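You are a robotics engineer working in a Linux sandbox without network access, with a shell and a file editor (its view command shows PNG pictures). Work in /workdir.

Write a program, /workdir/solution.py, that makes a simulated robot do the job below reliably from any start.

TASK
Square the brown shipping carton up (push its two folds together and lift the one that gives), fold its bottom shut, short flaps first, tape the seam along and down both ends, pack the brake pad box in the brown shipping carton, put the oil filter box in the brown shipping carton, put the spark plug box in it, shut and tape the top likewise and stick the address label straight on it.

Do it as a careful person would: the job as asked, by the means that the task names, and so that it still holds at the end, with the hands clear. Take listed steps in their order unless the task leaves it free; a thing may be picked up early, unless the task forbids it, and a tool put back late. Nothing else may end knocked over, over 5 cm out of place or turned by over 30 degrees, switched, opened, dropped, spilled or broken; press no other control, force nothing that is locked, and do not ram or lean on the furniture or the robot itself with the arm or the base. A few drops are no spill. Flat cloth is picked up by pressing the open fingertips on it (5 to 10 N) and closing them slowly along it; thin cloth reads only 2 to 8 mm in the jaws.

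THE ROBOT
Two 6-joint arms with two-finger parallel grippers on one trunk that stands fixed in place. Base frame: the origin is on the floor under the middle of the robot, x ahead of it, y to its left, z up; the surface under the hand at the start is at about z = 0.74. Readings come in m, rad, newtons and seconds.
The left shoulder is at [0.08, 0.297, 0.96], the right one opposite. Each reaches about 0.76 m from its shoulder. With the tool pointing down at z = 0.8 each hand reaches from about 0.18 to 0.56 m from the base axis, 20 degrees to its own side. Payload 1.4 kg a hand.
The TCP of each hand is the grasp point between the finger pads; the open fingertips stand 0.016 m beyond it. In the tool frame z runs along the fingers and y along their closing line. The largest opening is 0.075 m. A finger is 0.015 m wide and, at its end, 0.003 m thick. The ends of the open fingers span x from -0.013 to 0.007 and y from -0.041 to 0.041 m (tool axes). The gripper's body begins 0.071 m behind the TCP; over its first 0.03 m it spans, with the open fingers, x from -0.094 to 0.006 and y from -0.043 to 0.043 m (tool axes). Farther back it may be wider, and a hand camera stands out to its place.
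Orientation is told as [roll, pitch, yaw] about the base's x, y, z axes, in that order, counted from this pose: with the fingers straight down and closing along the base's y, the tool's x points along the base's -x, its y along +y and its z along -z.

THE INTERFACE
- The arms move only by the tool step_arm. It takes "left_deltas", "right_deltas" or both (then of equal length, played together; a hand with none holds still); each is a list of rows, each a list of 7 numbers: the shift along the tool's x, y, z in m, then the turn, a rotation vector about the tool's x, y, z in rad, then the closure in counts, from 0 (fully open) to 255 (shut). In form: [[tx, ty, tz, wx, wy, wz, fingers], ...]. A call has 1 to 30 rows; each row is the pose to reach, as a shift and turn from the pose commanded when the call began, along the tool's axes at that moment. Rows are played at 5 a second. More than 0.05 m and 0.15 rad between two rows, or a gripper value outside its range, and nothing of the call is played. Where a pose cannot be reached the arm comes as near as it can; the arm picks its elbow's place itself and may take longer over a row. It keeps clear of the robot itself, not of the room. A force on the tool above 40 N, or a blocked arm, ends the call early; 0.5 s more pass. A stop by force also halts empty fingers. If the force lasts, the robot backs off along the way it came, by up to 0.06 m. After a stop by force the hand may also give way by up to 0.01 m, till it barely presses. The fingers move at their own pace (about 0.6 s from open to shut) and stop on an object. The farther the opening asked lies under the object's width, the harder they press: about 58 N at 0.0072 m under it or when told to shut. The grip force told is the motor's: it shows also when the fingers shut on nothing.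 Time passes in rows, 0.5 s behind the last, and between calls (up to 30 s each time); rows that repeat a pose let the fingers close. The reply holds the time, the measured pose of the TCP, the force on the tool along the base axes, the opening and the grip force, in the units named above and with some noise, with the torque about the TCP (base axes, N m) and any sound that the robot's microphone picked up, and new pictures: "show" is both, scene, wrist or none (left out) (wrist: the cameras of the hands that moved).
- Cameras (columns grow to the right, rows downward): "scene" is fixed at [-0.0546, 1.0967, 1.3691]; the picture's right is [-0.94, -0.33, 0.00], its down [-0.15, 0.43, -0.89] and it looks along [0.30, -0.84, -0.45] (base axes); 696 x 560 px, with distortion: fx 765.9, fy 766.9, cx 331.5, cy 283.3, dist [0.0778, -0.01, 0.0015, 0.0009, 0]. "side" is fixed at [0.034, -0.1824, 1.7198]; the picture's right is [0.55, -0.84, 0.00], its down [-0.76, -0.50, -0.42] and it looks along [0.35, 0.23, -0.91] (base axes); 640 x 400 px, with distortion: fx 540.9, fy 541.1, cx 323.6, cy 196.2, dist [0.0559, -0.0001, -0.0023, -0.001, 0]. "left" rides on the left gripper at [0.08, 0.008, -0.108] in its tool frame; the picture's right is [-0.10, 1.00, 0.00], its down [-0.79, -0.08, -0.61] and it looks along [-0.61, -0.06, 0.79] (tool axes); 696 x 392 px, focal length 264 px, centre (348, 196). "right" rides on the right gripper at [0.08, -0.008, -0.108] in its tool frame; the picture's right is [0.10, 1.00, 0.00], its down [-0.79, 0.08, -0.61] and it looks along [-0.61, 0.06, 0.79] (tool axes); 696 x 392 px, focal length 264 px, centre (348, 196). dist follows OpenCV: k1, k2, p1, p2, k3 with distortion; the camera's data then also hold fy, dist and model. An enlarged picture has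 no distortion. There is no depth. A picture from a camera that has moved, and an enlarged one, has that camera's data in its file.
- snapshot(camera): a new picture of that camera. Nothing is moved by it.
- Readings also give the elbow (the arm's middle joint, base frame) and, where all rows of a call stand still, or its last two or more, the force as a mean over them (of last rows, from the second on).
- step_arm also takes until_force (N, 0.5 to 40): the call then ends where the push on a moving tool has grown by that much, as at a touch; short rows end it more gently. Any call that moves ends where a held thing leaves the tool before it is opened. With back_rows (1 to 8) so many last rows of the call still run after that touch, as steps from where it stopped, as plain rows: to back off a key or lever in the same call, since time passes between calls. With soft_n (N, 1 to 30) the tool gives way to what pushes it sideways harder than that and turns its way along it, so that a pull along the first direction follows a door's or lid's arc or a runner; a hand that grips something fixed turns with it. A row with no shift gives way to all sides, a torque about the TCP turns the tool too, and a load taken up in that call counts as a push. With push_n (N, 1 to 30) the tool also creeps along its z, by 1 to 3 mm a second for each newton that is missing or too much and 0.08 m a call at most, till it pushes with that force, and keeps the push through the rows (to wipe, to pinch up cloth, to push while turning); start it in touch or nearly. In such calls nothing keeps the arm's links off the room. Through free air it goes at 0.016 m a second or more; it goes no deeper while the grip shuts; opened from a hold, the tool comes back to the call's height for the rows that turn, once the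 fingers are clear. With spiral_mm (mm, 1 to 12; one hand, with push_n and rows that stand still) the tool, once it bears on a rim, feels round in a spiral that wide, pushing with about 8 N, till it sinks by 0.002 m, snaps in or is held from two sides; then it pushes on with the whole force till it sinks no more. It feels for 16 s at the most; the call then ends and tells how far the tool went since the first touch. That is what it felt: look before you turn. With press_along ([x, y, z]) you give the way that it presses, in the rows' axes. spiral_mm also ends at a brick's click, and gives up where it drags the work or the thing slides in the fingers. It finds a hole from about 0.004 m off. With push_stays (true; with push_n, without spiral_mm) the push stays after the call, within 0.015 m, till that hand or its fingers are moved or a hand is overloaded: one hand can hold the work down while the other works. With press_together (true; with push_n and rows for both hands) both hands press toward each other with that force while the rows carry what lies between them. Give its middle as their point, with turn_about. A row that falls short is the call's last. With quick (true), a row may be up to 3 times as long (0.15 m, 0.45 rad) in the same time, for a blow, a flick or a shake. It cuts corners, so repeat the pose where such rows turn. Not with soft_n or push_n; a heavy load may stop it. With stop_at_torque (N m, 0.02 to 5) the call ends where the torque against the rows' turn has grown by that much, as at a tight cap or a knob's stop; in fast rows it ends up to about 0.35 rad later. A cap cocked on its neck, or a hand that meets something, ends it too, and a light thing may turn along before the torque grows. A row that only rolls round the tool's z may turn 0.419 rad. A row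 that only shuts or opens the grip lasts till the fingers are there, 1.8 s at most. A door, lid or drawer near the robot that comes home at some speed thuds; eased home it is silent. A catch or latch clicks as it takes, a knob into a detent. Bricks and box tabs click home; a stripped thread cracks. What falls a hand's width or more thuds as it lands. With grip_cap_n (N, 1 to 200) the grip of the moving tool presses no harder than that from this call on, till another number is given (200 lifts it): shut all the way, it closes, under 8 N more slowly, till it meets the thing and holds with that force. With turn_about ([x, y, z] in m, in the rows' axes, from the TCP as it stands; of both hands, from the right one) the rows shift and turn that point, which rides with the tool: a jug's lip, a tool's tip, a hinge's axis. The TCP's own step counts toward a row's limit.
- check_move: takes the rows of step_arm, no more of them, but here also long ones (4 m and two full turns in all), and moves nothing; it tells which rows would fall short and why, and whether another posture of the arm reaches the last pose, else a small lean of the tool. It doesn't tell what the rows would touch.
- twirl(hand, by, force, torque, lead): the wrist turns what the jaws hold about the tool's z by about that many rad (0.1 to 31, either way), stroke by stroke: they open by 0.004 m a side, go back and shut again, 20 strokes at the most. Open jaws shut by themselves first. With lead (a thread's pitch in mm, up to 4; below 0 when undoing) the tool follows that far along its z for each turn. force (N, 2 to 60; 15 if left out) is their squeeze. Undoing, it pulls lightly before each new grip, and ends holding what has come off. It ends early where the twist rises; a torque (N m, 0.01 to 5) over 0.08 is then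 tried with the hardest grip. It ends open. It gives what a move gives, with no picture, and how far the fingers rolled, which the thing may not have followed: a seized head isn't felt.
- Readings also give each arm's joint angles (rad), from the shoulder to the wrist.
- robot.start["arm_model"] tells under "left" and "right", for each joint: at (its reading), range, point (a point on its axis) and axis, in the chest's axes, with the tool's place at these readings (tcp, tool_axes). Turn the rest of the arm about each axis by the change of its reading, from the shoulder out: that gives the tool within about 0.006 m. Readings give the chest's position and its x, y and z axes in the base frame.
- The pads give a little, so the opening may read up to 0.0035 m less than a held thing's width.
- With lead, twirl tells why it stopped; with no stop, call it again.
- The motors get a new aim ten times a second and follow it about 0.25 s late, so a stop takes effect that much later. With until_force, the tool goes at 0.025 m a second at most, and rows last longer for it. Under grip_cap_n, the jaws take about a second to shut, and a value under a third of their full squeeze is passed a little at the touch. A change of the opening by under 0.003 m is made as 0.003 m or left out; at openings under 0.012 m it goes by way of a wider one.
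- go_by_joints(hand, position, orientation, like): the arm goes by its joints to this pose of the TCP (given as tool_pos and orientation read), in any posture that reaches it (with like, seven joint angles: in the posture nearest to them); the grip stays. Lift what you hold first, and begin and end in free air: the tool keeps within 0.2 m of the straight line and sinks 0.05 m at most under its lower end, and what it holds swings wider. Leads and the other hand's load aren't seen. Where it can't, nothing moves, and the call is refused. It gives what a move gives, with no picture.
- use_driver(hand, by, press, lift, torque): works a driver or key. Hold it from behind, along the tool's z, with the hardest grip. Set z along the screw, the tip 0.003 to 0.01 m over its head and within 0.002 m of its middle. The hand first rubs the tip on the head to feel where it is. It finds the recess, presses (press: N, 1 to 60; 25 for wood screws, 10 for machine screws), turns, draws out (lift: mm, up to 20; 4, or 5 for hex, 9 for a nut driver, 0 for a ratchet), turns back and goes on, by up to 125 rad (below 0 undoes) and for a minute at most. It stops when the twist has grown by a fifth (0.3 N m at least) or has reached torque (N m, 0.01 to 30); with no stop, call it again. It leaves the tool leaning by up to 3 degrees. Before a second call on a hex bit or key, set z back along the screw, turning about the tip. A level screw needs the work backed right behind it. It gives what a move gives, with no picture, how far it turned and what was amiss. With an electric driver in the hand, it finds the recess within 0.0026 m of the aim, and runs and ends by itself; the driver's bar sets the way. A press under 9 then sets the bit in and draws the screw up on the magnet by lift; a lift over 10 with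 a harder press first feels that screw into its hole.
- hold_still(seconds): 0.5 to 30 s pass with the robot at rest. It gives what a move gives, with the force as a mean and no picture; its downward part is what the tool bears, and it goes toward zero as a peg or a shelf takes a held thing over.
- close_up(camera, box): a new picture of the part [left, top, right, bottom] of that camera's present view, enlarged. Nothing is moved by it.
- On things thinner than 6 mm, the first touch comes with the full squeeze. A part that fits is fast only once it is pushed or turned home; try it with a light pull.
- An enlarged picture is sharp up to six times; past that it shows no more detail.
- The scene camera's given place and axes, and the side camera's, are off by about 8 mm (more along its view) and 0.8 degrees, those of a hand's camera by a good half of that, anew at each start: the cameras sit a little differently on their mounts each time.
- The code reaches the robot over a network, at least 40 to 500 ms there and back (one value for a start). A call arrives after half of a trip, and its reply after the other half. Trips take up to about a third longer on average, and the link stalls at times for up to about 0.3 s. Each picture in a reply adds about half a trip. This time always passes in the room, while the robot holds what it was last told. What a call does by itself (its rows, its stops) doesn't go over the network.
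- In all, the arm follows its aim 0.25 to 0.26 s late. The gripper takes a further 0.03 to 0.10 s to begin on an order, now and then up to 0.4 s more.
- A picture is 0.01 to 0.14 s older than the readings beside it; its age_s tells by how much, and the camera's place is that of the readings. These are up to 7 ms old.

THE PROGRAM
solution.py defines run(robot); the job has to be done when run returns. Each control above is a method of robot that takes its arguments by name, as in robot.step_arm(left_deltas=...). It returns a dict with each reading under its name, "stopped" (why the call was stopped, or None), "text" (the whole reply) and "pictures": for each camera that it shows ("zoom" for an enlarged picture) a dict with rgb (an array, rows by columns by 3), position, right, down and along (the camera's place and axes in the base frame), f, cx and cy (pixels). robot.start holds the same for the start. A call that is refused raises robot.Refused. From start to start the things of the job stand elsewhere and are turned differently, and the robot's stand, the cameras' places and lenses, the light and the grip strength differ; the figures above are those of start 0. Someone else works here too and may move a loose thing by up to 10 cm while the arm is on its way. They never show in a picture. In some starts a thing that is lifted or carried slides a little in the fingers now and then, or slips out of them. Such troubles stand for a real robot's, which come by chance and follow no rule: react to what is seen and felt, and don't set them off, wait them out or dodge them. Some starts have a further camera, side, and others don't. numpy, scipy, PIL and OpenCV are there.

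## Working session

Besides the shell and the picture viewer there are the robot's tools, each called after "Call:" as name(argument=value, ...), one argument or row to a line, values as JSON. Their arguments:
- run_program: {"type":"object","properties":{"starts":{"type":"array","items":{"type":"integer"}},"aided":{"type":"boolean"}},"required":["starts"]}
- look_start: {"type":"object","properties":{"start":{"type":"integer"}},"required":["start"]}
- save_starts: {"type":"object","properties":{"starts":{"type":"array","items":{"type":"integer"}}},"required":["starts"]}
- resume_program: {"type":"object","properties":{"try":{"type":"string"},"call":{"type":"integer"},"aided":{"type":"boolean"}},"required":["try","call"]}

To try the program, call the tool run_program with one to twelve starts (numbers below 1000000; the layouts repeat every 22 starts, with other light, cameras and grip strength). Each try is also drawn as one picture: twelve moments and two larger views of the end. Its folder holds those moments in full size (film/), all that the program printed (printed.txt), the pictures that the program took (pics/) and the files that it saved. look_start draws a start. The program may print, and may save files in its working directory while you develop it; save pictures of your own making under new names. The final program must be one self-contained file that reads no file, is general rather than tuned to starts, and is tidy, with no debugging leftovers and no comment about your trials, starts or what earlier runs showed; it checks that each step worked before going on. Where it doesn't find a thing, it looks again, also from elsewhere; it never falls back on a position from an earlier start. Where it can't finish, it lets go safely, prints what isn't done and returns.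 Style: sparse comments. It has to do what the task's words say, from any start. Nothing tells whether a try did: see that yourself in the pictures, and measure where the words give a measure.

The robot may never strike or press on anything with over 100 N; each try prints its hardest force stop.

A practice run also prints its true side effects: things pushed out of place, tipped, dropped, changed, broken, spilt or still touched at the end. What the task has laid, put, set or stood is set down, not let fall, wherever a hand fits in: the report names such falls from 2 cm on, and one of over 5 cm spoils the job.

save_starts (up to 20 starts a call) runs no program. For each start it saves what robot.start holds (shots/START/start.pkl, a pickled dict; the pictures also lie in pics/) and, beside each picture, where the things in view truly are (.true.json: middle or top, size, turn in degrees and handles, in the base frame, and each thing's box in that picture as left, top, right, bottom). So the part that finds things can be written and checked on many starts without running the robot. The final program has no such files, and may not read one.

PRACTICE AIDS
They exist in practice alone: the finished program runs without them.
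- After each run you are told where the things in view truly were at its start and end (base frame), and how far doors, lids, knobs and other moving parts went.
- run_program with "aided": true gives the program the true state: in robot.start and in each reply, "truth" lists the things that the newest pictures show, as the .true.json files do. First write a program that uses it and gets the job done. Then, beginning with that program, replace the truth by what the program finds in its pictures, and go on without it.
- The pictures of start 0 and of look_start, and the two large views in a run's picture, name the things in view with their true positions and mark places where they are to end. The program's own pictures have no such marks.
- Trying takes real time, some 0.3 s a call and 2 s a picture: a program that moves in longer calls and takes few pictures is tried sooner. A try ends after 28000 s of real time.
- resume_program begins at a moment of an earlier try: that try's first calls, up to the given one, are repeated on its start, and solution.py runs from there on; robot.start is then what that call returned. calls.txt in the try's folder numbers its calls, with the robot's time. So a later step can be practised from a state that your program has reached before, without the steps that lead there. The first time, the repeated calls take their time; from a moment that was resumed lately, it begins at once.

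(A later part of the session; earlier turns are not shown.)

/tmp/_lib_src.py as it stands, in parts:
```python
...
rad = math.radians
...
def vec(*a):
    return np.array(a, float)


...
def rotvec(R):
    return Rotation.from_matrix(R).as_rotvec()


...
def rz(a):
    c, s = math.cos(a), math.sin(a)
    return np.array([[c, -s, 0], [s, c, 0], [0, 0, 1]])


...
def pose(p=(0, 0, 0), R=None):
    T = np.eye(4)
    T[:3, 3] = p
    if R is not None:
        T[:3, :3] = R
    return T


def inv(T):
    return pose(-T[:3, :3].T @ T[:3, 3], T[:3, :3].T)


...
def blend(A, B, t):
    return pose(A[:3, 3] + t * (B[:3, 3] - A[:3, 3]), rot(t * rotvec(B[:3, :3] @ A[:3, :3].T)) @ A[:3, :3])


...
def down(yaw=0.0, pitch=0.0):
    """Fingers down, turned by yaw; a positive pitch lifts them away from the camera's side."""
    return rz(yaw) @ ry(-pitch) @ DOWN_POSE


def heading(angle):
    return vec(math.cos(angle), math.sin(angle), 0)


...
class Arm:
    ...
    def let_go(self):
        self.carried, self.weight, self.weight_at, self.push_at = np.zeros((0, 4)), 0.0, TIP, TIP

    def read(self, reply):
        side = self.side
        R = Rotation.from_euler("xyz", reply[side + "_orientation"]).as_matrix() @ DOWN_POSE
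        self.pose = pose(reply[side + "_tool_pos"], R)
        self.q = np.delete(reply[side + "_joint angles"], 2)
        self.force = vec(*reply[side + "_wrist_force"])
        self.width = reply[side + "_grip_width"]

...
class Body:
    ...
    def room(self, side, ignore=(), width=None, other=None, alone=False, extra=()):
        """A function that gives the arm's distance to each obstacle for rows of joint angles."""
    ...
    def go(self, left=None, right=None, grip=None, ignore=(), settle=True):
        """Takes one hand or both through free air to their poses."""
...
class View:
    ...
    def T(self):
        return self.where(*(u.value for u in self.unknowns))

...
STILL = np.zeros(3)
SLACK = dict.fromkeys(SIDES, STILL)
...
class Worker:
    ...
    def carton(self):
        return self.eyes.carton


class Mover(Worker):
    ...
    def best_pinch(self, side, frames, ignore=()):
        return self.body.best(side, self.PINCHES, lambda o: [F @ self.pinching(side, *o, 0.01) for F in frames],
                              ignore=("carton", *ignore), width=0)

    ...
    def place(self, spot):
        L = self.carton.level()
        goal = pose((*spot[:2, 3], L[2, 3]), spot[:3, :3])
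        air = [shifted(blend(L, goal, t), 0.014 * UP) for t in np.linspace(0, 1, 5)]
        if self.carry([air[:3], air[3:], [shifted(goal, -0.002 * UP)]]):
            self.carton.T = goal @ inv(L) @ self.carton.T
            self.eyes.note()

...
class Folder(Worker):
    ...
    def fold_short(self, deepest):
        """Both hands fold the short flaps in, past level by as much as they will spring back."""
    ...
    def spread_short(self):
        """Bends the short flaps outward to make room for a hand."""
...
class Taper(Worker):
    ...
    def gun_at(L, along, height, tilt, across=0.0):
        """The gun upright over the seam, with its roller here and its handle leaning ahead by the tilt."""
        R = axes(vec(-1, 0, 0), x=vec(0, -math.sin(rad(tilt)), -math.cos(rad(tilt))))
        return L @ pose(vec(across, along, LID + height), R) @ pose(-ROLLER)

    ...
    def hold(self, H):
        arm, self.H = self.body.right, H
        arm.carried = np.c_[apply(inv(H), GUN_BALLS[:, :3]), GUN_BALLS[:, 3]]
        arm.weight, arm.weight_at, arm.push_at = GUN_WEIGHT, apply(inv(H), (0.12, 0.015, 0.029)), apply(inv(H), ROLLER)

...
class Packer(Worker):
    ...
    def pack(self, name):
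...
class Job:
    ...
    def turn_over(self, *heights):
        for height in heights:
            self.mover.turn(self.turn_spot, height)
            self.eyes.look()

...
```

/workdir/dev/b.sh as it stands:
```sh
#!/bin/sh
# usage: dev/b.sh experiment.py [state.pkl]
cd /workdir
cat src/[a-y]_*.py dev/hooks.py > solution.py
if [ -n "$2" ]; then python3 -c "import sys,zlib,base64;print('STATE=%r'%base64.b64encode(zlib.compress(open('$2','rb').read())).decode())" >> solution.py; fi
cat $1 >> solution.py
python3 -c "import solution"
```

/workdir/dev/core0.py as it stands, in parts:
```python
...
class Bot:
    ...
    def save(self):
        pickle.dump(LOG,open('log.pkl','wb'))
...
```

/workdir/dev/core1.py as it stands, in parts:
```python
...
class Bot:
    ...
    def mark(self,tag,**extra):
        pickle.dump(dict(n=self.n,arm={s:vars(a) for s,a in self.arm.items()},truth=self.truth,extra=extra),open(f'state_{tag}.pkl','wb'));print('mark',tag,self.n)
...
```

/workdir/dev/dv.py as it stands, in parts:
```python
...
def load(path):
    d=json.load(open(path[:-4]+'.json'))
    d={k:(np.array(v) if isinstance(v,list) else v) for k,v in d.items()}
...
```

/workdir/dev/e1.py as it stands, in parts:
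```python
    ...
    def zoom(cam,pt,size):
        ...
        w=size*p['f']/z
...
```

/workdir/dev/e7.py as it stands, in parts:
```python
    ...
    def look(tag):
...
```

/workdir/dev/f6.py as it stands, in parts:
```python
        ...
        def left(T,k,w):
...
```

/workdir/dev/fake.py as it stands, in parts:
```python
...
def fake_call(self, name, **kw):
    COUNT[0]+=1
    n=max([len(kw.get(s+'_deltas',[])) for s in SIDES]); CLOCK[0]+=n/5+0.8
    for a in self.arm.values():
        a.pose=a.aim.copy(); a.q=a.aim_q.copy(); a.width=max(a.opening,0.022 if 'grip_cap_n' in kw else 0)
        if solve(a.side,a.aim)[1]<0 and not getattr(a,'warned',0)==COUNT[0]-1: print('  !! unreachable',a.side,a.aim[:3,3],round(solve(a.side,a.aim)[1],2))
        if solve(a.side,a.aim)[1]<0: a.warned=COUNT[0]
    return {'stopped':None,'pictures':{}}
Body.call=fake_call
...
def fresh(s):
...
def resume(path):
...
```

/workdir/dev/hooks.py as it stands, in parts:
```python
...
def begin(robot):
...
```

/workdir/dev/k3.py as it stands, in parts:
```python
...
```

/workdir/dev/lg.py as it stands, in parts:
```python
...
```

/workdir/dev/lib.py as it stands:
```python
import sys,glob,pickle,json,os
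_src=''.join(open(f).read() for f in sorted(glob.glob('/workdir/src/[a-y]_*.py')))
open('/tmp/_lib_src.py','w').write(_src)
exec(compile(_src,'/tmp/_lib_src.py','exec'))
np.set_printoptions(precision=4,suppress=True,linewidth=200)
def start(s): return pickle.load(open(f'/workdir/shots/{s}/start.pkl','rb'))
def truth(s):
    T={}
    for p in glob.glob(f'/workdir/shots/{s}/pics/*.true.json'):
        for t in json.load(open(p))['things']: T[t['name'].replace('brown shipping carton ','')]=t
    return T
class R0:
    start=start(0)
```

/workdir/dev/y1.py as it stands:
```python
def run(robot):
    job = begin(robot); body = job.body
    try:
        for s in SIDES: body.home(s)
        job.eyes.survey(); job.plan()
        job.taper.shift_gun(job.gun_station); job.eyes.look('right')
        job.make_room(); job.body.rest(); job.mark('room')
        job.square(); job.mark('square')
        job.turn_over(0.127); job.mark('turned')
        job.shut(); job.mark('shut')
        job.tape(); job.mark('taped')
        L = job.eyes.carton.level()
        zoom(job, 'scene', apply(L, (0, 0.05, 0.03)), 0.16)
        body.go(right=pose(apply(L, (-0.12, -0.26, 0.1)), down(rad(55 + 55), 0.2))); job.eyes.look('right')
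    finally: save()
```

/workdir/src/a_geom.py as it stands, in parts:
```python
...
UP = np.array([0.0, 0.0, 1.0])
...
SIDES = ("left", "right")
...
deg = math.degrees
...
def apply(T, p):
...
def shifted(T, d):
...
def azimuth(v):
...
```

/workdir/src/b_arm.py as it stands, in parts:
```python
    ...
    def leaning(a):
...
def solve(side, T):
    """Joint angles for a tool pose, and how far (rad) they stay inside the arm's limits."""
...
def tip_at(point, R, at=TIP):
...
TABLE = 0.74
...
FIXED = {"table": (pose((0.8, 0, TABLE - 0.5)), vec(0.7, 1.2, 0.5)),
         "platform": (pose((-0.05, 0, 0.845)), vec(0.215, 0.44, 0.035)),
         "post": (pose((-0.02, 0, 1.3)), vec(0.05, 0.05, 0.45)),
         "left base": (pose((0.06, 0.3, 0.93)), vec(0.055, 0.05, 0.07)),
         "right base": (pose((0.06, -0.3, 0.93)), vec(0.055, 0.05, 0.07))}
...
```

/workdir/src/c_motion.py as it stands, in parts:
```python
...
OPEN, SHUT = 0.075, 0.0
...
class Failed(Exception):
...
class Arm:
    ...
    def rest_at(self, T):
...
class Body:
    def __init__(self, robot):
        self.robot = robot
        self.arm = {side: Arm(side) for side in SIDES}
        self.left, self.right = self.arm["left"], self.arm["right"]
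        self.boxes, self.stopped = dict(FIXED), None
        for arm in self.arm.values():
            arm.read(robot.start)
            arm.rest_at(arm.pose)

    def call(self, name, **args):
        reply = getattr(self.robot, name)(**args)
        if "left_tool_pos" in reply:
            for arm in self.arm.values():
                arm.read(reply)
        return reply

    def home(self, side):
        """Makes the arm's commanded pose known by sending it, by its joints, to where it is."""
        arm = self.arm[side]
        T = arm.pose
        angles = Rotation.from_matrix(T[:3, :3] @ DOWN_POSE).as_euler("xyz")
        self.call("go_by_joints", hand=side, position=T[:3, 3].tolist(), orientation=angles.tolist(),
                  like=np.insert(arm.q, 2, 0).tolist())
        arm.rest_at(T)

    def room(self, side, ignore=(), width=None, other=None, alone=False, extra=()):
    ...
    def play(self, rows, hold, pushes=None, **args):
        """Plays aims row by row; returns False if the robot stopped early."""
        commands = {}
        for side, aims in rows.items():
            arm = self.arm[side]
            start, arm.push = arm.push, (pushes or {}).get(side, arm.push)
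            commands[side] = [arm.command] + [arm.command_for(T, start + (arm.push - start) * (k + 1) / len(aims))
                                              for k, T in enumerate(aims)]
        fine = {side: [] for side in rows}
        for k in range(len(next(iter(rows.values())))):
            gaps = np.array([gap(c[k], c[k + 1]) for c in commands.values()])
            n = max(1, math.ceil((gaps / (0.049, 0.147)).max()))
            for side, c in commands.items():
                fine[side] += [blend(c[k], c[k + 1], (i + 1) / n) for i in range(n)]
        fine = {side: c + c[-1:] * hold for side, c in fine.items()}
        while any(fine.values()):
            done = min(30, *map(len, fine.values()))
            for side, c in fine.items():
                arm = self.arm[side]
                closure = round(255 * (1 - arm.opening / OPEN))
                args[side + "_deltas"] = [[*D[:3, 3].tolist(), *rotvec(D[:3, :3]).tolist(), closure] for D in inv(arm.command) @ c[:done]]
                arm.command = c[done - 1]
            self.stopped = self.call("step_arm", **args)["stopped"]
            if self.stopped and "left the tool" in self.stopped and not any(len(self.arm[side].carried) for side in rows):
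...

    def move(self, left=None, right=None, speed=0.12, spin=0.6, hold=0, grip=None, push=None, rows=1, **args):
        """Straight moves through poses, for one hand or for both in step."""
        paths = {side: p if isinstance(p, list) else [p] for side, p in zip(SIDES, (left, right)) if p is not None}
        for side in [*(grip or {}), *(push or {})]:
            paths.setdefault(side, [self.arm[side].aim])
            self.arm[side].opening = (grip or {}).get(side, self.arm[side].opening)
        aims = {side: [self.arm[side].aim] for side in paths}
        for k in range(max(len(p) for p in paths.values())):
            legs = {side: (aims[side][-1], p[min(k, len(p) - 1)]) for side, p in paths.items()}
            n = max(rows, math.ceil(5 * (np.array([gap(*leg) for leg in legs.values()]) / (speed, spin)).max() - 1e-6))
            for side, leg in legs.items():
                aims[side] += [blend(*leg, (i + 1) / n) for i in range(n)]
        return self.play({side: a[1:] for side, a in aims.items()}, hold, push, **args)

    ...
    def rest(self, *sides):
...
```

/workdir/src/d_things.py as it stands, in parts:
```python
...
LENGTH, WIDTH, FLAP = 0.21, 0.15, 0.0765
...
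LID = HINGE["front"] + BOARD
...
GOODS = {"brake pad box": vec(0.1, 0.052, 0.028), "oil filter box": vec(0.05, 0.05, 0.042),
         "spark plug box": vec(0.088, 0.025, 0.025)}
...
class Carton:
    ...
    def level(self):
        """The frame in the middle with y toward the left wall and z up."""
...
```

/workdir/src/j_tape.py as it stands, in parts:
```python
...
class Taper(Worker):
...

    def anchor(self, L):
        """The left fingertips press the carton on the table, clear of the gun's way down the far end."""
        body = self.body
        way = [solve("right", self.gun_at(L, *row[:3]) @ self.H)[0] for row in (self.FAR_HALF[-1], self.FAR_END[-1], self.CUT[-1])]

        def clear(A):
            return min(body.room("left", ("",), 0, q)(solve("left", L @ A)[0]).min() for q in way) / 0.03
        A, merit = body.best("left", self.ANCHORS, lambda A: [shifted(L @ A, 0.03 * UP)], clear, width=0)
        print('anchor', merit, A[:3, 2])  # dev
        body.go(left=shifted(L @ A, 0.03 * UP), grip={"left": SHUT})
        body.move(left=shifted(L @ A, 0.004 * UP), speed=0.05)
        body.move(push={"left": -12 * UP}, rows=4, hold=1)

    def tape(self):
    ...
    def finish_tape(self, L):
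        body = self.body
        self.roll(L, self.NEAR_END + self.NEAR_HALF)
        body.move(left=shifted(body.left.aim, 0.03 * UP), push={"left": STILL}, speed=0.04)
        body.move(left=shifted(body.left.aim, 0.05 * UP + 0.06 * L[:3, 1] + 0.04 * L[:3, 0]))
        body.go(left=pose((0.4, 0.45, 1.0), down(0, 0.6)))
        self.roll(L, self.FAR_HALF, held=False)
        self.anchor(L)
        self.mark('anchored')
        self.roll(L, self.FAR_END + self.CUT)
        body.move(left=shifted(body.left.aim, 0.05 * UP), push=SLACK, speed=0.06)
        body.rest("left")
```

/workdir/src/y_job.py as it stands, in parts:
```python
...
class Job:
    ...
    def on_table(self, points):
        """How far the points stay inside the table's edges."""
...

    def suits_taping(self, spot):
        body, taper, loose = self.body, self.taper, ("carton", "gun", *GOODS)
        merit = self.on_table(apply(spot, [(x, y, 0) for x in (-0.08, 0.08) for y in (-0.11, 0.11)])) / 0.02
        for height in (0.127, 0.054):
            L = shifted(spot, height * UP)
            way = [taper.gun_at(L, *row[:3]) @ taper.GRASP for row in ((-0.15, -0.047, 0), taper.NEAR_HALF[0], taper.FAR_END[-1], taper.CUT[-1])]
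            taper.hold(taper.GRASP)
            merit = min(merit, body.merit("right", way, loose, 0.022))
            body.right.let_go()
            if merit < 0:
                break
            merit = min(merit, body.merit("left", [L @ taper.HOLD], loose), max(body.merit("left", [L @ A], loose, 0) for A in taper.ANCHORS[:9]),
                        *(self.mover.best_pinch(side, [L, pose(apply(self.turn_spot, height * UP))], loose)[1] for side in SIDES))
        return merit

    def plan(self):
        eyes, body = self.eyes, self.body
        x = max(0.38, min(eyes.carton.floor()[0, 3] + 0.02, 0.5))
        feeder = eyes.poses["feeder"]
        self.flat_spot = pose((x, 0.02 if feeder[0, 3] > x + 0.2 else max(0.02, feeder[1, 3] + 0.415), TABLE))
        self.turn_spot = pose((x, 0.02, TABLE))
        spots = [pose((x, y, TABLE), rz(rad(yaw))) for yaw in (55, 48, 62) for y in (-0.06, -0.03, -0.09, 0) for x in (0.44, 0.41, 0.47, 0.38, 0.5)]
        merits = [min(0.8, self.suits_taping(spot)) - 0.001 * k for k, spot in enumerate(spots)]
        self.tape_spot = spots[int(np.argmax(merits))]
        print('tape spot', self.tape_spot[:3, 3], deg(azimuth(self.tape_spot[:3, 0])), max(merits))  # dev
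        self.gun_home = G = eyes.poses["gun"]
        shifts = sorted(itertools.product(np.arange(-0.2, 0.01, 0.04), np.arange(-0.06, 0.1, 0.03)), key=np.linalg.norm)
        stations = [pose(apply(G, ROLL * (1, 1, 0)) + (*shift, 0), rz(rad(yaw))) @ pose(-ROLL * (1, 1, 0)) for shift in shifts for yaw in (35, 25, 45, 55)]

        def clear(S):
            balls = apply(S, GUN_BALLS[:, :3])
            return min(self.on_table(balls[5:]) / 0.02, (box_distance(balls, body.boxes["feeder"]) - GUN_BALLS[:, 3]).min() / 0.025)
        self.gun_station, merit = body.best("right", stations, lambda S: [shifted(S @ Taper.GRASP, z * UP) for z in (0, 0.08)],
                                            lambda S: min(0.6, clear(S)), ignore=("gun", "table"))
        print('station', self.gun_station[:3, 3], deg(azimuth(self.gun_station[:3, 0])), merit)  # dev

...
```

View /workdir/runs/045_start13/film.png

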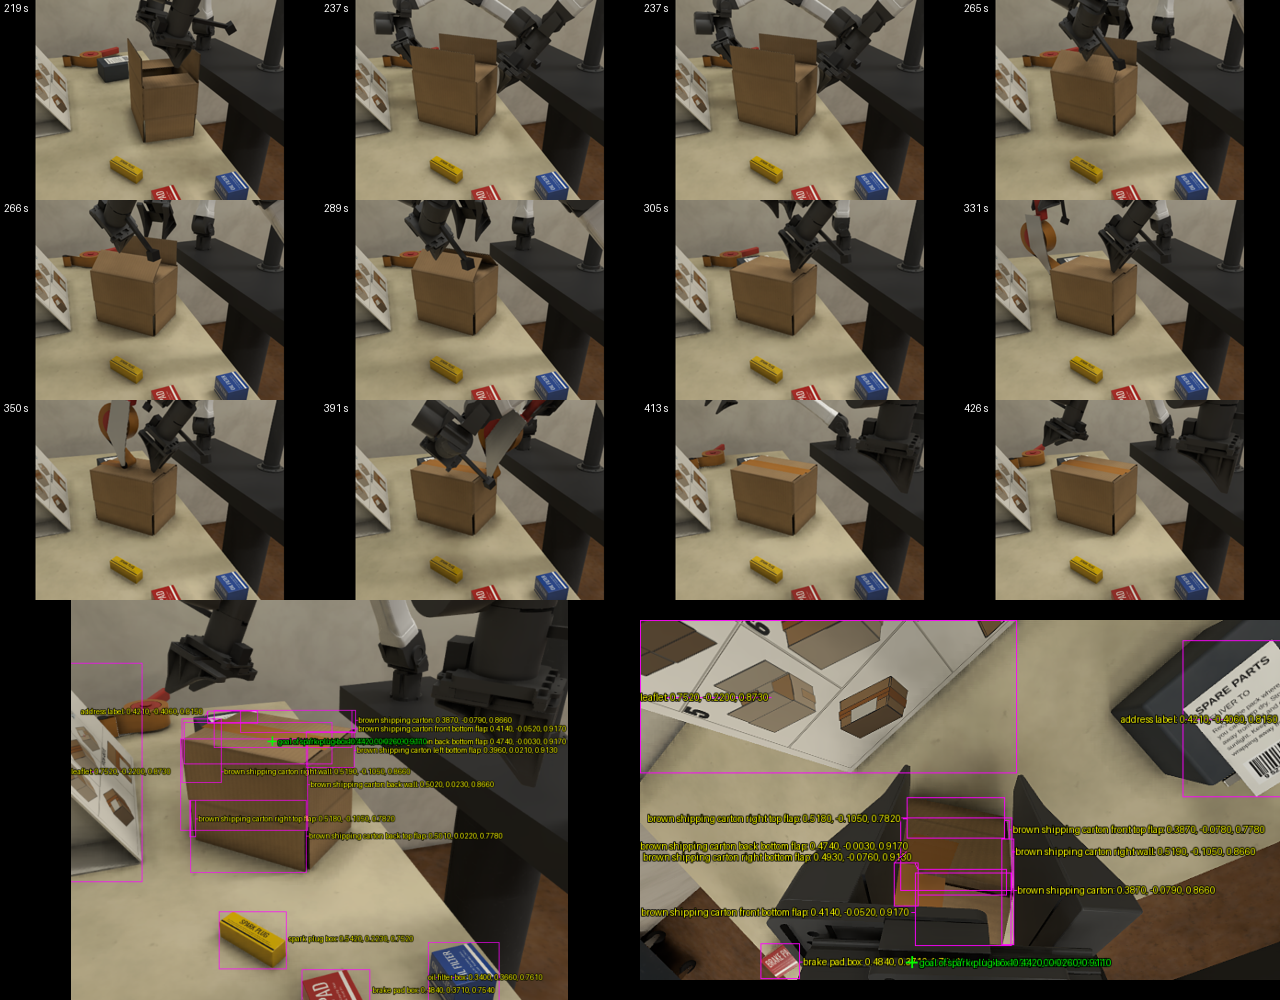

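```bash
cd /workdir/dev
cat > k5.py <<'E'
from fake import *
job=resume('/workdir/runs/045_start13/state_shut.pkl'); body=job.body; t=job.taper
body.boxes=dict(FIXED); t.hold(t.GRASP); body.right.opening=body.right.width=0.022
AN=[(tip_at(vec(0.05, u, LID), leaning(down(rad(spin)), heading(rad(way)), rad(lean))),(u,lean,way,spin)) for u in (0.02,) for lean in (62, 52, 40) for way in (30, 10, 50) for spin in (-90, -135, -45)]
for yaw in (48,55,62,70,78):
  for y in (0,-0.04,-0.08,-0.12):
    o=[]
    for x in (0.38,0.42,0.46,0.5,0.54):
        r=[9,9,9,9]
        for h in (0.127,0.054):
            L=pose((x,y,TABLE+h),rz(rad(yaw)))
            way=[t.gun_at(L,*row[:3])@t.GRASP for row in ((-0.15,-0.047,0),t.NEAR_HALF[-1],t.FAR_HALF[-1],t.FAR_END[1],t.FAR_END[-1],t.CUT[1],t.CUT[-1])]
            S=[solve('right',T) for T in way]; r[0]=min(r[0],min(s for _,s in S)/0.35); r[1]=min(r[1],body.room('right',(),0.022,alone=True)(np.array([q for q,_ in S])).min()/0.025)
            best=max(min(solve('left',L@A)[1]/0.35*0.05,min(body.room('left',('',),0,q)(solve('left',L@A)[0]).min() for q,_ in S[2:])) for A,_ in AN)
            r[2]=min(r[2],best); r[3]=min(r[3],solve('left',L@t.HOLD)[1]/0.35*0.05,body.room('left',('',),0.034,S[1][0])(solve('left',L@t.HOLD)[0]).min())
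        o.append(f"{r[0]:4.1f} {r[1]:4.1f} {r[2]*1000:3.0f} {r[3]*1000:3.0f}")
    print(yaw,f'{y:5.2f}',' | '.join(o))
E
python3 k5.py; cd ..; python3 dev/mont.py /tmp/m.png 2 640 runs/045_start13/film/09_391s.png runs/045_start13/pics/279_zoom.png runs/045_start13/film/08_350s.png runs/045_start13/pics/226_right.png
```

```text
48  0.00  2.1 -0.1  31  25 |  2.1  1.1  21  27 |  2.1  2.0  17  28 |  2.1  2.0   5  30 |  1.5  2.0  -0  32
48 -0.04  1.9 -0.1  45  24 |  1.9  1.2  41  25 |  1.9  2.0  35  26 |  1.9  2.0  14  28 |  1.6  2.0   8  29
48 -0.08  1.5 -0.0  59  23 |  1.5  1.2  49  24 |  1.6  2.0  39  25 |  1.8  2.0  34  26 |  1.5  2.0  25  27
48 -0.12  1.1 -0.0  62  23 |  1.1  1.2  62  23 |  1.2  2.0  49  24 |  1.4  2.0  41  25 |  1.4  2.0  34  26
55  0.00  1.9 -0.3  51  23 |  1.9  1.0  45  24 |  1.9  2.0  43  25 |  1.8  2.0  35  26 |  0.5  2.0  22  27
55 -0.04  1.5 -0.3  62  22 |  1.5  1.1  62  23 |  1.7  2.0  53  23 |  1.8  2.0  44  24 |  0.6  2.0  41  25
55 -0.08  1.1 -0.3  62  22 |  1.1  1.2  62  22 |  1.2  2.0  62  23 |  1.4  2.0  49  23 |  0.6  2.0  41  24
55 -0.12  0.7 -0.1  66  21 |  0.7  1.2  62  22 |  0.8  2.0  62  22 |  1.0  2.0  48  23 |  0.5  2.0  41  23
62  0.00  1.5 -0.4  62  22 |  1.6  1.0  62  22 |  1.7  2.0  62  23 |  0.8  2.0  59  23 | -0.4  2.0  49  24
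62 -0.04  1.1 -0.4  66  21 |  1.1  1.2  62  22 |  1.2  2.0  62  22 |  0.9  2.0  62  23 | -0.3  2.0  49  23
62 -0.08  0.7 -0.2  66  21 |  0.7  1.2  66  21 |  0.8  2.0  62  22 |  0.9  2.0  62  22 | -0.4  2.0  49  23
62 -0.12  0.3  0.4  66  21 |  0.3  1.1  66  21 |  0.5  1.2  62  21 |  0.7  1.7  62  22 | -0.5  2.0  41  22
70  0.00  1.0 -0.3  66  20 |  1.1  1.4  66  21 |  1.0  2.0  65  21 | -0.3  2.0  62  22 | -1.5  1.8  62  22
70 -0.04  0.6  0.1  66  21 |  0.7  1.4  66  21 |  0.8  2.0  66  21 | -0.2  2.0  62  21 | -1.4  1.8  62  22
70 -0.08  0.3  0.1  66  21 |  0.3  1.0  66  20 |  0.5  1.1  66  21 | -0.2  1.6  62  21 | -1.5  1.8  62  21
70 -0.12 -0.0 -0.1  66  21 |  0.0 -0.0  66  21 |  0.2  0.1  66  20 | -0.4  0.6  62  21 | -1.6  1.6  62  21
78  0.00  0.6 -0.1  66  22 |  0.7  1.3  66  21 | -0.1  2.0  66  20 | -1.4  1.8  66  21 | -2.6  1.5  62  21
78 -0.04  0.3 -0.1  66  23 |  0.3  0.9  66  21 | -0.0  1.1  66  21 | -1.3  1.7  66  20 | -2.6  1.5  62  21
78 -0.08 -0.0 -0.1  66  24 |  0.0 -0.1  66  22 | -0.1  0.1  66  21 | -1.4  0.7  66  21 | -2.7  1.4  62  20
78 -0.12 -0.1 -0.1  66  25 | -0.1 -0.1  66  23 | -0.4 -0.1  66  22 | -1.7  0.2  66  21 | -2.9  1.3  62  21
```

View /tmp/m.png

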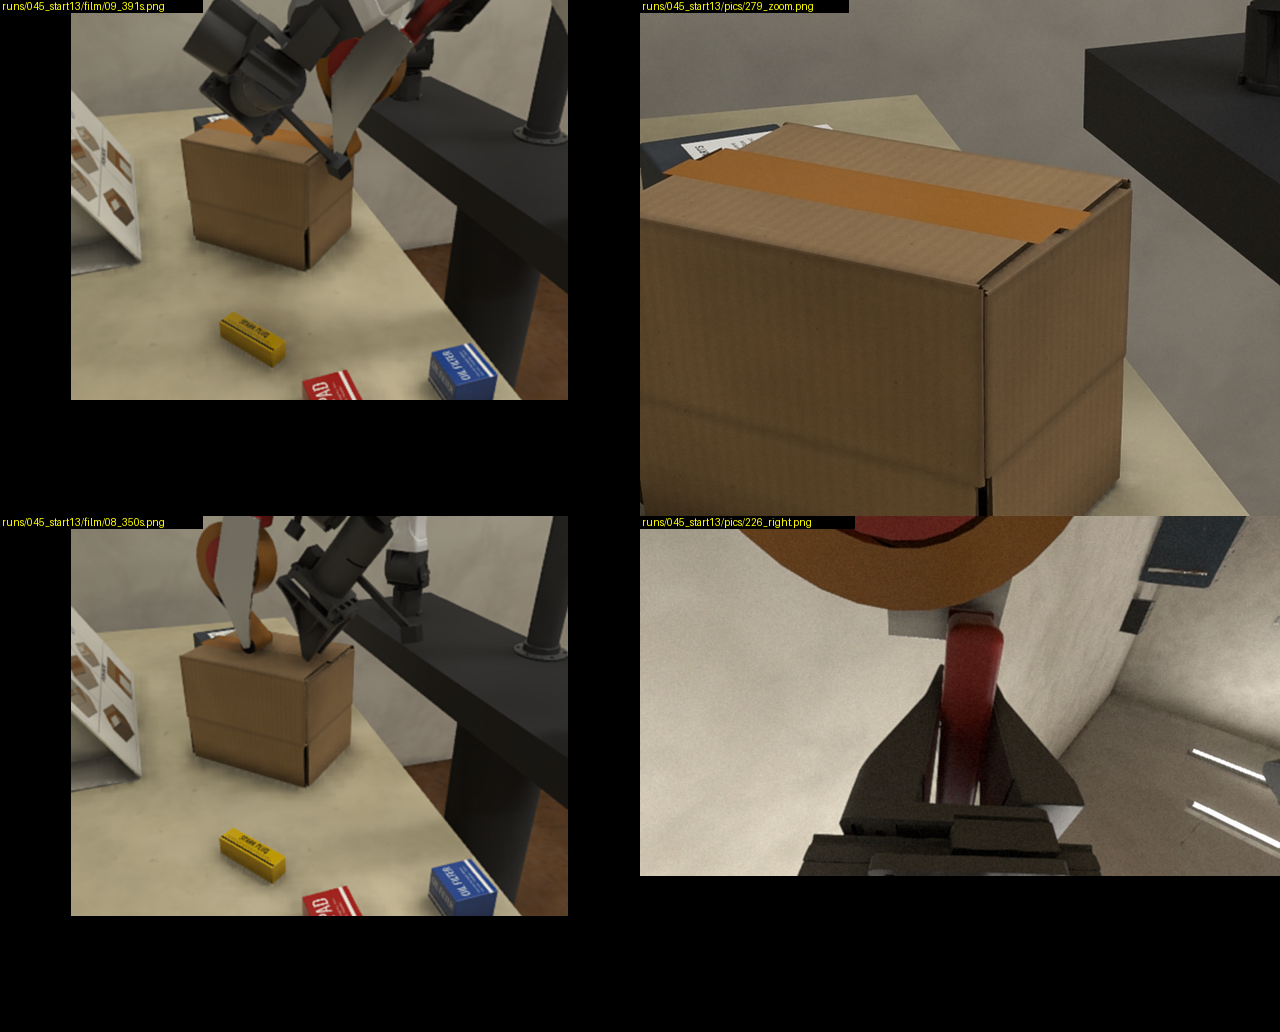

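```bash
cd /workdir; python3 - <<'E'
s=open('src/j_tape.py').read()
a=s.index('    def anchor('); b=s.index("        body.go(left=shifted(L @ A, 0.03 * UP), grip")
s=s[:a]+'''    def best_anchor(self, L, ignore=()):
        """Where the left fingertips can press the carton on the table, clear of the gun's way down the far end."""
        body = self.body
        way = [solve("right", self.gun_at(L, *row[:3]) @ self.H)[0] for row in (self.FAR_END[1], self.FAR_END[-1], self.CUT[-1])]
        Q = np.array([solve("left", L @ A)[0] for A in self.ANCHORS])
        clear = (np.min([body.room("left", ("",), 0, q)(Q)[:, 0] for q in way], 0) - 0.025) / 0.03
        k, merit = body.best("left", np.argsort(-clear, kind="stable")[:14], lambda k: [shifted(L @ self.ANCHORS[k], 0.03 * UP)],
                             lambda k: clear[k], ignore=ignore, width=0)
        return self.ANCHORS[k], merit

    def anchor(self, L):
        body = self.body
        A, merit = self.best_anchor(L)
        print('anchor', merit, A[:3, 2])  # dev
'''+s[b:]
open('src/j_tape.py','w').write(s)
s=open('src/y_job.py').read()
a=s.index("    def suits_taping"); b=s.index("    def plan(")
s=s[:a]+'''    def taping_merits(self, spot):
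        body, taper, loose = self.body, self.taper, ("carton", "gun", *GOODS)
        yield self.on_table(apply(spot, [(x, y, 0) for x in (-0.08, 0.08) for y in (-0.11, 0.11)])) / 0.02
        for height in (0.127, 0.054):
            L = shifted(spot, height * UP)
            way = [taper.gun_at(L, *row[:3]) @ taper.GRASP for row in ((-0.15, -0.047, 0), taper.NEAR_HALF[0], taper.FAR_END[-1], taper.CUT[-1])]
            taper.hold(taper.GRASP)
            merits = body.merit("right", way, loose, 0.022), taper.best_anchor(L, loose)[1]
            body.right.let_go()
            yield from merits
            yield body.merit("left", [L @ taper.HOLD], loose)
            yield from (self.mover.best_pinch(side, [L, shifted(self.turn_spot, height * UP)], loose)[1] for side in SIDES)

'''+s[b:]
s=s.replace('''        merits = [min(0.8, self.suits_taping(spot)) - 0.001 * k for k, spot in enumerate(spots)]
        self.tape_spot = spots[int(np.argmax(merits))]
        print('tape spot', self.tape_spot[:3, 3], deg(azimuth(self.tape_spot[:3, 0])), max(merits))  # dev
''','''        self.tape_spot, merit = choose(spots, self.taping_merits, 0.8)
        print('tape spot', self.tape_spot[:3, 3], deg(azimuth(self.tape_spot[:3, 0])), np.round(list(self.taping_merits(self.tape_spot)), 1))  # dev
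''').replace("for yaw in (55, 48, 62) for y in (-0.06, -0.03, -0.09, 0) for x in (0.44, 0.41, 0.47, 0.38, 0.5)","for yaw in (55, 50, 60, 45) for y in (-0.06, -0.03, -0.09, 0, -0.12)\n                 for x in (0.44, 0.42, 0.46, 0.4, 0.48, 0.5)")
open('src/y_job.py','w').write(s)
s=open('src/a_geom.py').read()+'''

def choose(options, merits_of, enough=1.0):
    """The earliest option whose worst merit is about the best, and that merit."""
    best = None, -math.inf
    for option in options:
        worst = enough
        for merit in merits_of(option):
            worst = min(worst, merit)
            if worst < best[1] + 0.01:
                break
        else:
            best = option, worst
        if best[1] >= enough:
            break
    return best
'''
open('src/a_geom.py','w').write(s)
E
cd dev; cat > k5.py <<'E'
from fake import *
for s in range(22):
    job=fresh(s); t=time.time(); print(s,'edge %.2f'%job.eyes.poses['table'][0,3],end=' '); job.plan()
E
python3 k5.py | grep -v ^station
```

```text
0 edge 0.18 tape spot [ 0.44 -0.09  0.74] 50.0 [6.4 1.  1.  1.  1.  1.  1.  1.  1.  1.  0.9]
1 edge 0.24 tape spot [ 0.44 -0.06  0.74] 50.0 [3.4 1.  1.  1.  1.  1.  1.  1.  1.  1.  1. ]
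2 edge 0.33 tape spot [0.48 0.   0.74] 55.0 [0.6 1.  0.7 1.  1.  0.3 1.  0.7 1.  1.  0.1]
3 edge 0.25 tape spot [ 0.44 -0.06  0.74] 50.0 [2.6 1.  1.  1.  1.  1.  1.  1.  1.  1.  1. ]
4 edge 0.31 tape spot [ 0.46 -0.09  0.74] 45.0 [0.7 1.  0.6 1.  1.  1.  1.  0.5 1.  1.  0.2]
5 edge 0.21 tape spot [ 0.42 -0.06  0.74] 45.0 [3.9 1.  0.6 1.  1.  1.  1.  0.7 1.  0.4 0.6]
6 edge 0.32 tape spot [ 0.48 -0.12  0.74] 45.0 [1.3 1.  0.7 1.  1.  1.  1.  0.7 1.  1.  0.8]
7 edge 0.23 tape spot [ 0.44 -0.03  0.74] 55.0 [3.7 1.  1.  1.  1.  1.  1.  1.  1.  0.9 0.8]
8 edge 0.14 tape spot [0.44 0.   0.74] 55.0 [8.1 1.  0.7 1.  1.  0.9 1.  0.9 1.  0.9 0.8]
9 edge 0.21 tape spot [ 0.44 -0.03  0.74] 55.0 [4.9 1.  1.  1.  1.  0.9 1.  1.  1.  0.9 0.8]
10 edge 0.31 tape spot [ 0.46 -0.06  0.74] 50.0 [0.9 1.  0.9 1.  1.  1.  1.  0.9 1.  1.  0.8]
11 edge 0.35 tape spot [ 0.5  -0.09  0.74] 45.0 [0.7 1.  0.4 1.  1.  0.8 1.  0.2 1.  1.  0.5]
12 edge 0.26 tape spot [0.44 0.   0.74] 55.0 [2.2 1.  0.7 1.  1.  0.9 1.  0.9 1.  0.9 0.7]
13 edge 0.19 tape spot [ 0.46 -0.06  0.74] 50.0 [6.7 1.  0.9 1.  1.  0.8 1.  0.9 1.  1.  0.8]
14 edge 0.13 tape spot [ 0.42 -0.06  0.74] 45.0 [7.6 1.  0.6 1.  1.  1.  0.8 0.7 1.  0.4 0.4]
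15 edge 0.25 tape spot [0.44 0.   0.74] 55.0 [2.7 1.  0.7 1.  1.  1.  1.  0.9 1.  0.9 0.8]
16 edge 0.25 tape spot [ 0.42 -0.06  0.74] 45.0 [1.9 1.  0.6 1.  1.  1.  0.9 0.7 1.  0.4 0.6]
17 edge 0.28 tape spot [ 0.44 -0.06  0.74] 50.0 [1.4 1.  1.  1.  1.  1.  1.  1.  1.  1.  0.8]
18 edge 0.27 tape spot [ 0.44 -0.06  0.74] 50.0 [1.9 1.  1.  1.  1.  1.  1.  1.  1.  1.  0.8]
19 edge 0.33 tape spot [ 0.48 -0.06  0.74] 50.0 [0.8 1.  0.7 1.  1.  0.8 1.  0.9 1.  1.  0.5]
20 edge 0.31 tape spot [ 0.46 -0.06  0.74] 50.0 [0.7 1.  0.9 1.  1.  1.  1.  0.9 1.  1.  0.8]
21 edge 0.18 tape spot [0.44 0.   0.74] 55.0 [6.3 1.  0.7 1.  1.  0.9 0.8 0.9 1.  0.9 0.7]
```

```bash
cd /workdir/dev; python3 lg.py ../runs/045_start13 197 202 left | cut -c1-200;  python3 lg.py ../runs/045_start13 218 240 right | cut -c1-200; python3 - <<'E'
import pickle
L=pickle.load(open('/workdir/runs/045_start13/log.pkl','rb'))
for l in L:
    if l['n'] in (198,220): print(l['r']['text']); print([k for k in l['r']])
E
```

```text
197 step t=349.8 n=5 | l tip=[0.392 0.017 0.928] e=[-2 -5  7] F=[-3  3 19] w=0.0342 
198 step t=351.3 n=4 | l tip=[0.393 0.02  0.949] e=[-1 -2 -1] F=[ 0  0 -2] w=0.0342 
199 step t=352.9 n=4 | l tip=[0.381 0.092 0.999] e=[ 1 -1 -1] F=[ 0  0 -3] w=0.0342 
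200 step t=355.8 n=10 | l tip=[0.408 0.454 0.983] e=[-2  4 -4] F=[-4 -2 -2] w=0.0342 
201 step t=356.9 n=2 | l tip=[0.41  0.451 0.985] e=[ 0  1 -3] F=[ 0  0 -2] w=0.0342 
202 step t=358.1 n=2 | l tip=[0.41  0.45  0.991] e=[-1  0  3] F=[1 3 1] w=0.0342 
218 step t=386.0 n=3 | r tip=[0.325 0.152 1.093] e=[ 15 -20  45] F=[ 2 -7  5] w=0.0217 
219 step t=387.7 n=6 | r tip=[0.32  0.145 1.094] e=[ 19 -22  10] F=[ 4  1 -3] w=0.022 
220 step t=388.6 n=8 | r tip=[0.32  0.145 1.094] e=[ 14 -22 -41] F=[ 2  1 -3] w=0.022 
221 step t=389.6 n=4 | r tip=[0.319 0.145 1.094] e=[ 14 -27 -65] F=[ 3  1 -4] w=0.022 
222 step t=391.3 n=5 | r tip=[0.312 0.152 1.104] e=[  7 -20 -56] F=[ 0 -1 -4] w=0.0217 
223 step t=394.4 n=12 | r tip=[0.311 0.154 1.103] e=[  5 -18 -57] F=[ 0 -1 -4] w=0.0217 
224 step t=401.9 n=30 | r tip=[ 0.585 -0.535  1.038] e=[134 126 256] F=[-6  2 -7] w=0.0217 
225 step t=402.8 n=11 | r tip=[ 0.577 -0.545  1.036] e=[127 115 254] F=[ 1  0 -1] w=0.0217 
226 step t=404.1 n=3 | r tip=[ 0.573 -0.581  0.989] e=[124  78 208] F=[-2  1 -4] w=0.0217 
227 step t=405.2 n=2 | r tip=[ 0.573 -0.58   0.989] e=[124  79 208] F=[-3  1 -3] w=0.0217 
228 step t=406.3 n=2 | r tip=[ 0.573 -0.58   0.989] e=[124  79 208] F=[-3  2 -4] w=0.0217 
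229 step t=408.3 n=6 | r tip=[ 0.583 -0.589  0.967] e=[134  70 224] F=[ 0  1 -3] w=0.0217 
230 step t=409.4 n=2 | r tip=[ 0.579 -0.595  0.94 ] e=[130  63 199] F=[-3  2 -3] w=0.0217 
231 step t=411.3 n=5 | r tip=[ 0.588 -0.597  0.955] e=[139  62 214] F=[-1  1  0] w=0.0597 
232 step t=412.6 n=4 | r tip=[ 0.583 -0.587  1.004] e=[133  72 192] F=[ 1  0 -2] w=0.0597 
233 snap t=None n=0 
234 clos t=None n=0 
235 step t=420.3 n=30 | r tip=[ 0.546 -0.237  0.987] e=[ 8 62 39] F=[7 3 2] w=0.0597 
236 step t=422.4 n=8 | r tip=[ 0.542 -0.152  0.967] e=[  5 147  20] F=[ 0 -1  2] w=0.0597 
237 step t=423.7 n=3 | r tip=[ 0.557 -0.19   0.948] e=[ 21 110   1] F=[-8 -3 -2] w=0.0597 
238 step t=424.9 n=2 | r tip=[ 0.556 -0.189  0.948] e=[ 20 110   1] F=[-6 -3 -2] w=0.0597 
239 step t=426.0 n=2 | r tip=[ 0.556 -0.189  0.948] e=[ 20 110   1] F=[-7 -3 -2] w=0.0597 
240 snap t=None n=0 
clock: 351.3
left_tool_pos: [0.3847, 0.0285, 0.9606]
left_orientation: [-0.012, -0.663, -0.787]
left_wrist_force: [-0.1, 0.0, -1.9]
left_wrist_torque: [-0.11, -0.02, -0.02]
left_grip_width: 0.0342
left_gripper_force: 0.1
left_joint angles: [0.674, 0.162, 0.0, 1.822, 0.499, 1.487, -0.091]
left_elbow: [0.1088, 0.2609, 1.2211]
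left hand out of reach, approached as far as the arm can: row 4 (row 4: the arm would meet the other arm; short by 0.006 m and 0.017 rad)
right_tool_pos: [0.4531, -0.0141, 1.1315]
right_orientation: [-1.019, -1.25, 1.752]
right_wrist_force: [4.3, 1.1, 5.7]
right_wrist_torque: [-0.23, -0.01, 0.04]
right_grip_width: 0.0217
right_gripper_force: 53.9
right_joint angles: [0.627, -0.063, 0.0, 1.915, -0.113, 1.489, -0.29]
right_elbow: [0.063, -0.2981, 1.223]
left joints allow a turn about the tool's z of: [0.0, -2.269]
chest position: [0.0, -0.0001, 0.96]
chest axes: [[1.0, 0.0, 0.0001], [0.0, 1.0, 0.0], [-0.0001, 0.0, 1.0]]
['stopped', 'text', 'clock', 'left_tool_pos', 'left_orientation', 'left_wrist_force', 'left_wrist_torque', 'left_grip_width', 'left_gripper_force', 'left_joint angles', 'left_elbow', 'left hand out of reach, approached as far as the arm can', 'right_tool_pos', 'right_orientation', 'right_wrist_force', 'right_wrist_torque', 'right_grip_width', 'right_gripper_force', 'right_joint angles', 'right_elbow', "left joints allow a turn about the tool's z of", 'chest position', 'chest axes', 'truth']
clock: 388.6
left_tool_pos: [0.4616, 0.0388, 0.9324]
left_orientation: [-1.096, -0.791, -0.304]
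left_wrist_force: [-3.8, 1.8, 16.1]
left_wrist_torque: [-0.2, 0.06, 0.0]
left_grip_width: 0.0
left_gripper_force: 38.4
left_joint angles: [0.26, 0.569, 0.0, 1.695, 0.15, 0.445, -0.07]
left_elbow: [0.2169, 0.2581, 1.1821]
right_tool_pos: [0.3072, 0.1347, 1.0947]
right_orientation: [-1.4, -0.764, 2.065]
right_wrist_force: [2.5, 0.9, -3.3]
right_wrist_torque: [-1.11, -1.11, -0.08]
right_grip_width: 0.022
right_gripper_force: 53.9
right_joint angles: [1.312, 0.164, 0.0, 1.899, -0.332, 2.264, -0.696]
right_elbow: [0.0761, -0.2389, 1.2201]
right hand out of reach, approached as far as the arm can: row 1 (row 1: the arm would meet the other arm; short by 0.009 m and 0.035 rad)
left joints allow a turn about the tool's z of: [0.349, -0.698]
right joints allow a turn about the tool's z of: [0.0, -0.175]
the left forearm leant on something, up to 8 N
chest position: [-0.0003, -0.0001, 0.96]
chest axes: [[1.0, 0.0, 0.0003], [0.0, 1.0, 0.0], [-0.0003, 0.0, 1.0]]
['stopped', 'text', 'clock', 'left_tool_pos', 'left_orientation', 'left_wrist_force', 'left_wrist_torque', 'left_grip_width', 'left_gripper_force', 'left_joint angles', 'left_elbow', 'right_tool_pos', 'right_orientation', 'right_wrist_force', 'right_wrist_torque', 'right_grip_width', 'right_gripper_force', 'right_joint angles', 'right_elbow', 'right hand out of reach, approached as far as the arm can', "left joints allow a turn about the tool's z of", "right joints allow a turn about the tool's z of", 'the left forearm leant on something, up to 8 N', 'chest position', 'chest axes', 'truth']
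```

```bash
cd /workdir
python3 - <<'E'
s=open('src/c_motion.py').read()
a=s.index("        while any(fine.values()):"); b=s.index("    def move(")
s=s[:a]+'''        excuses = 4
        while any(fine.values()):
            done = min(30, *map(len, fine.values()))
            for side, c in fine.items():
                arm = self.arm[side]
                closure = round(255 * (1 - arm.opening / OPEN))
                args[side + "_deltas"] = [[*D[:3, 3].tolist(), *rotvec(D[:3, :3]).tolist(), closure] for D in inv(arm.command) @ c[:done]]
                arm.command = c[done - 1]
            reply = self.call("step_arm", **args)
            why = reply["stopped"] or next((line for line in reply["text"].splitlines() if "out of reach" in line), None)
            if why is None:
                fine = {side: c[done:] for side, c in fine.items()}
                continue
            for side in rows:
                self.arm[side].command = self.arm[side].pose if reply["stopped"] else self.home(side)
            # Open fingers that come off a surface count as having lost it; then, as after a short row, the other rows still apply.
            harmless = not reply["stopped"] or ("left the tool" in why and not any(len(self.arm[side].carried) for side in rows if side + " hand" in why))
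            excuses -= 1
            if not harmless or excuses < 0:
                for side in rows:
                    self.arm[side].rest_at(self.arm[side].command)
                if "until_force" in args and "as much as was asked" in why:
                    return False
                raise Failed(why)
            row = int(re.search(r"row (\\d+)", why)[1]) - bool(reply["stopped"])
            fine = {side: [blend(self.arm[side].command, T, t) for T in c[row:row + 1] for t in (0.25, 0.5, 0.75)] + c[row:] for side, c in fine.items()}
        return True

'''+s[b:]
s=s.replace('''"""Plays aims row by row; returns False if the robot stopped early."""''','''"""Plays aims row by row; returns False if a touch that was asked for ended them."""''')
s=s.replace('''        """Makes the arm's commanded pose known by sending it, by its joints, to where it is."""''','''        """Makes the arm's commanded pose known by sending it, by its joints, to where it is; returns that pose."""''')
s=s.replace('''                  like=np.insert(arm.q, 2, 0).tolist())
        arm.rest_at(T)
''','''                  like=np.insert(arm.q, 2, 0).tolist())
        return T
''').replace("self.boxes, self.stopped = dict(FIXED), None","self.boxes, self.heard = dict(FIXED), []")
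s=s.replace('''        reply = getattr(self.robot, name)(**args)
''','''        reply = getattr(self.robot, name)(**args)
        self.heard += [sound for line in re.findall(r"heard: (.*)", reply["text"]) for sound in line.split(", ")]
''')
open('src/c_motion.py','w').write(s)
s=open('src/j_tape.py').read()
s=s.replace('''        body.move(left=shifted(body.left.aim, 0.05 * UP), push=SLACK, speed=0.06)
''','''        body.move(left=shifted(body.left.aim, 0.04 * UP + 0.04 * L[:3, 0]), push=SLACK, speed=0.06)
''').replace('''        body.move(left=shifted(body.left.aim, 0.03 * UP), push={"left": STILL}, speed=0.04)
''','''        body.move(left=shifted(body.left.aim, 0.012 * UP), push={"left": STILL}, speed=0.02)
''').replace("0.05 * UP + 0.06 * L[:3, 1] + 0.04 * L[:3, 0]","0.05 * UP + 0.07 * L[:3, 1] + 0.04 * L[:3, 0]")
open('src/j_tape.py','w').write(s)
E
sed -i "s/return {'stopped':None,'pictures':{}}/return {'stopped':None,'pictures':{},'text':''}/" dev/fake.py
sed -i "s/for s in SIDES: body.home(s)/for s in SIDES: body.arm[s].rest_at(body.home(s))/" dev/y1.py
grep -n "stopped" src/*.py
cat > dev/y4.py <<'E'
def run(robot):
    job = begin(robot); body = job.body
    try:
        job.eyes.look()
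        job.tape_spot = pose((0.44, -0.05, TABLE), rz(rad(56)))
        job.mover.place(job.tape_spot); job.eyes.look(); job.mark('replaced')
        job.tape(); job.mark('taped')
        L = job.eyes.carton.level()
        zoom(job, 'scene', apply(L, (0, 0.05, 0.03)), 0.16)
        job.mover.place(job.turn_spot); job.eyes.look()
        job.turn_over(0.079); job.mark('lying')
        zoom(job, 'scene', job.eyes.carton.T[:3, 3], 0.2)
        job.turn_over(0.054); job.mark('upright')
        if job.eyes.carton.T[2, 0] < 0.9: return
        job.folder.spread_short(); job.body.rest(); job.eyes.look(); job.mark('spread')
        for n in GOODS: job.packer.pack(n); job.eyes.look('left')
        job.mark('packed')
    finally: save()
E
cd dev; python3 k3.py 13 2>&1 | grep -v "width\|set down\|^{" | tail -3; cd ..; sh dev/b.sh dev/y4.py runs/045_start13/state_shut.pkl; grep -n " 289\.\| 288\." runs/045_start13/calls.txt
```

```text
src/c_motion.py:150:            why = reply["stopped"] or next((line for line in reply["text"].splitlines() if "out of reach" in line), None)
src/c_motion.py:155:                self.arm[side].command = self.arm[side].pose if reply["stopped"] else self.home(side)
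src/c_motion.py:157:            harmless = not reply["stopped"] or ("left the tool" in why and not any(len(self.arm[side].carried) for side in rows if side + " hand" in why))
src/c_motion.py:165:            row = int(re.search(r"row (\d+)", why)[1]) - bool(reply["stopped"])
  File "/tmp/_lib_src.py", line 546, in plan
    raise Failed("no free path for the arms")
lib.Failed: no free path for the arms
164:164 288.0 s step_arm
165:165 289.2 s step_arm
166:166 289.4 s snapshot
```

```bash
cd /workdir/dev; python3 k3.py 13 2>&1 | grep -v "width\|set down\|^{\|\^\|~~" | tail -22
```

```text
anchor 0.9453794150790824 [-0.8138 -0.4698 -0.342 ]
turn by 90.0 0.596528868492679
turn by 90.0 0.5289596845064642
brake pad box 1.0
oil filter box 1.0
spark plug box 0.8295842040153095
Traceback (most recent call last):
  File "/workdir/dev/k3.py", line 8, in <module>
    job.shut(); job.tape(); job.taper.shift_gun(job.gun_home); job.mover.place(job.turn_spot); job.labeller.stick(); job.body.rest()
  File "/tmp/_lib_src.py", line 1581, in shut
    self.folder.fold_long(side)
  File "/workdir/dev/fake.py", line 35, in h
    def h(*a): r=g(*a); effect(*a); job.eyes.note(); return r
  File "/tmp/_lib_src.py", line 1194, in fold_long
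    body.go(**{side: on_flap(side, angle, radius, 0.025), mate: on_flap(mate, backed, low, 0.025)}, grip=span)
  File "/tmp/_lib_src.py", line 527, in go
    if all(self.follow(part, ignore) for part in self.plan(goals, ignore)):
  File "/tmp/_lib_src.py", line 527, in <genexpr>
    if all(self.follow(part, ignore) for part in self.plan(goals, ignore)):
  File "/tmp/_lib_src.py", line 546, in plan
    raise Failed("no free path for the arms")
lib.Failed: no free path for the arms
```

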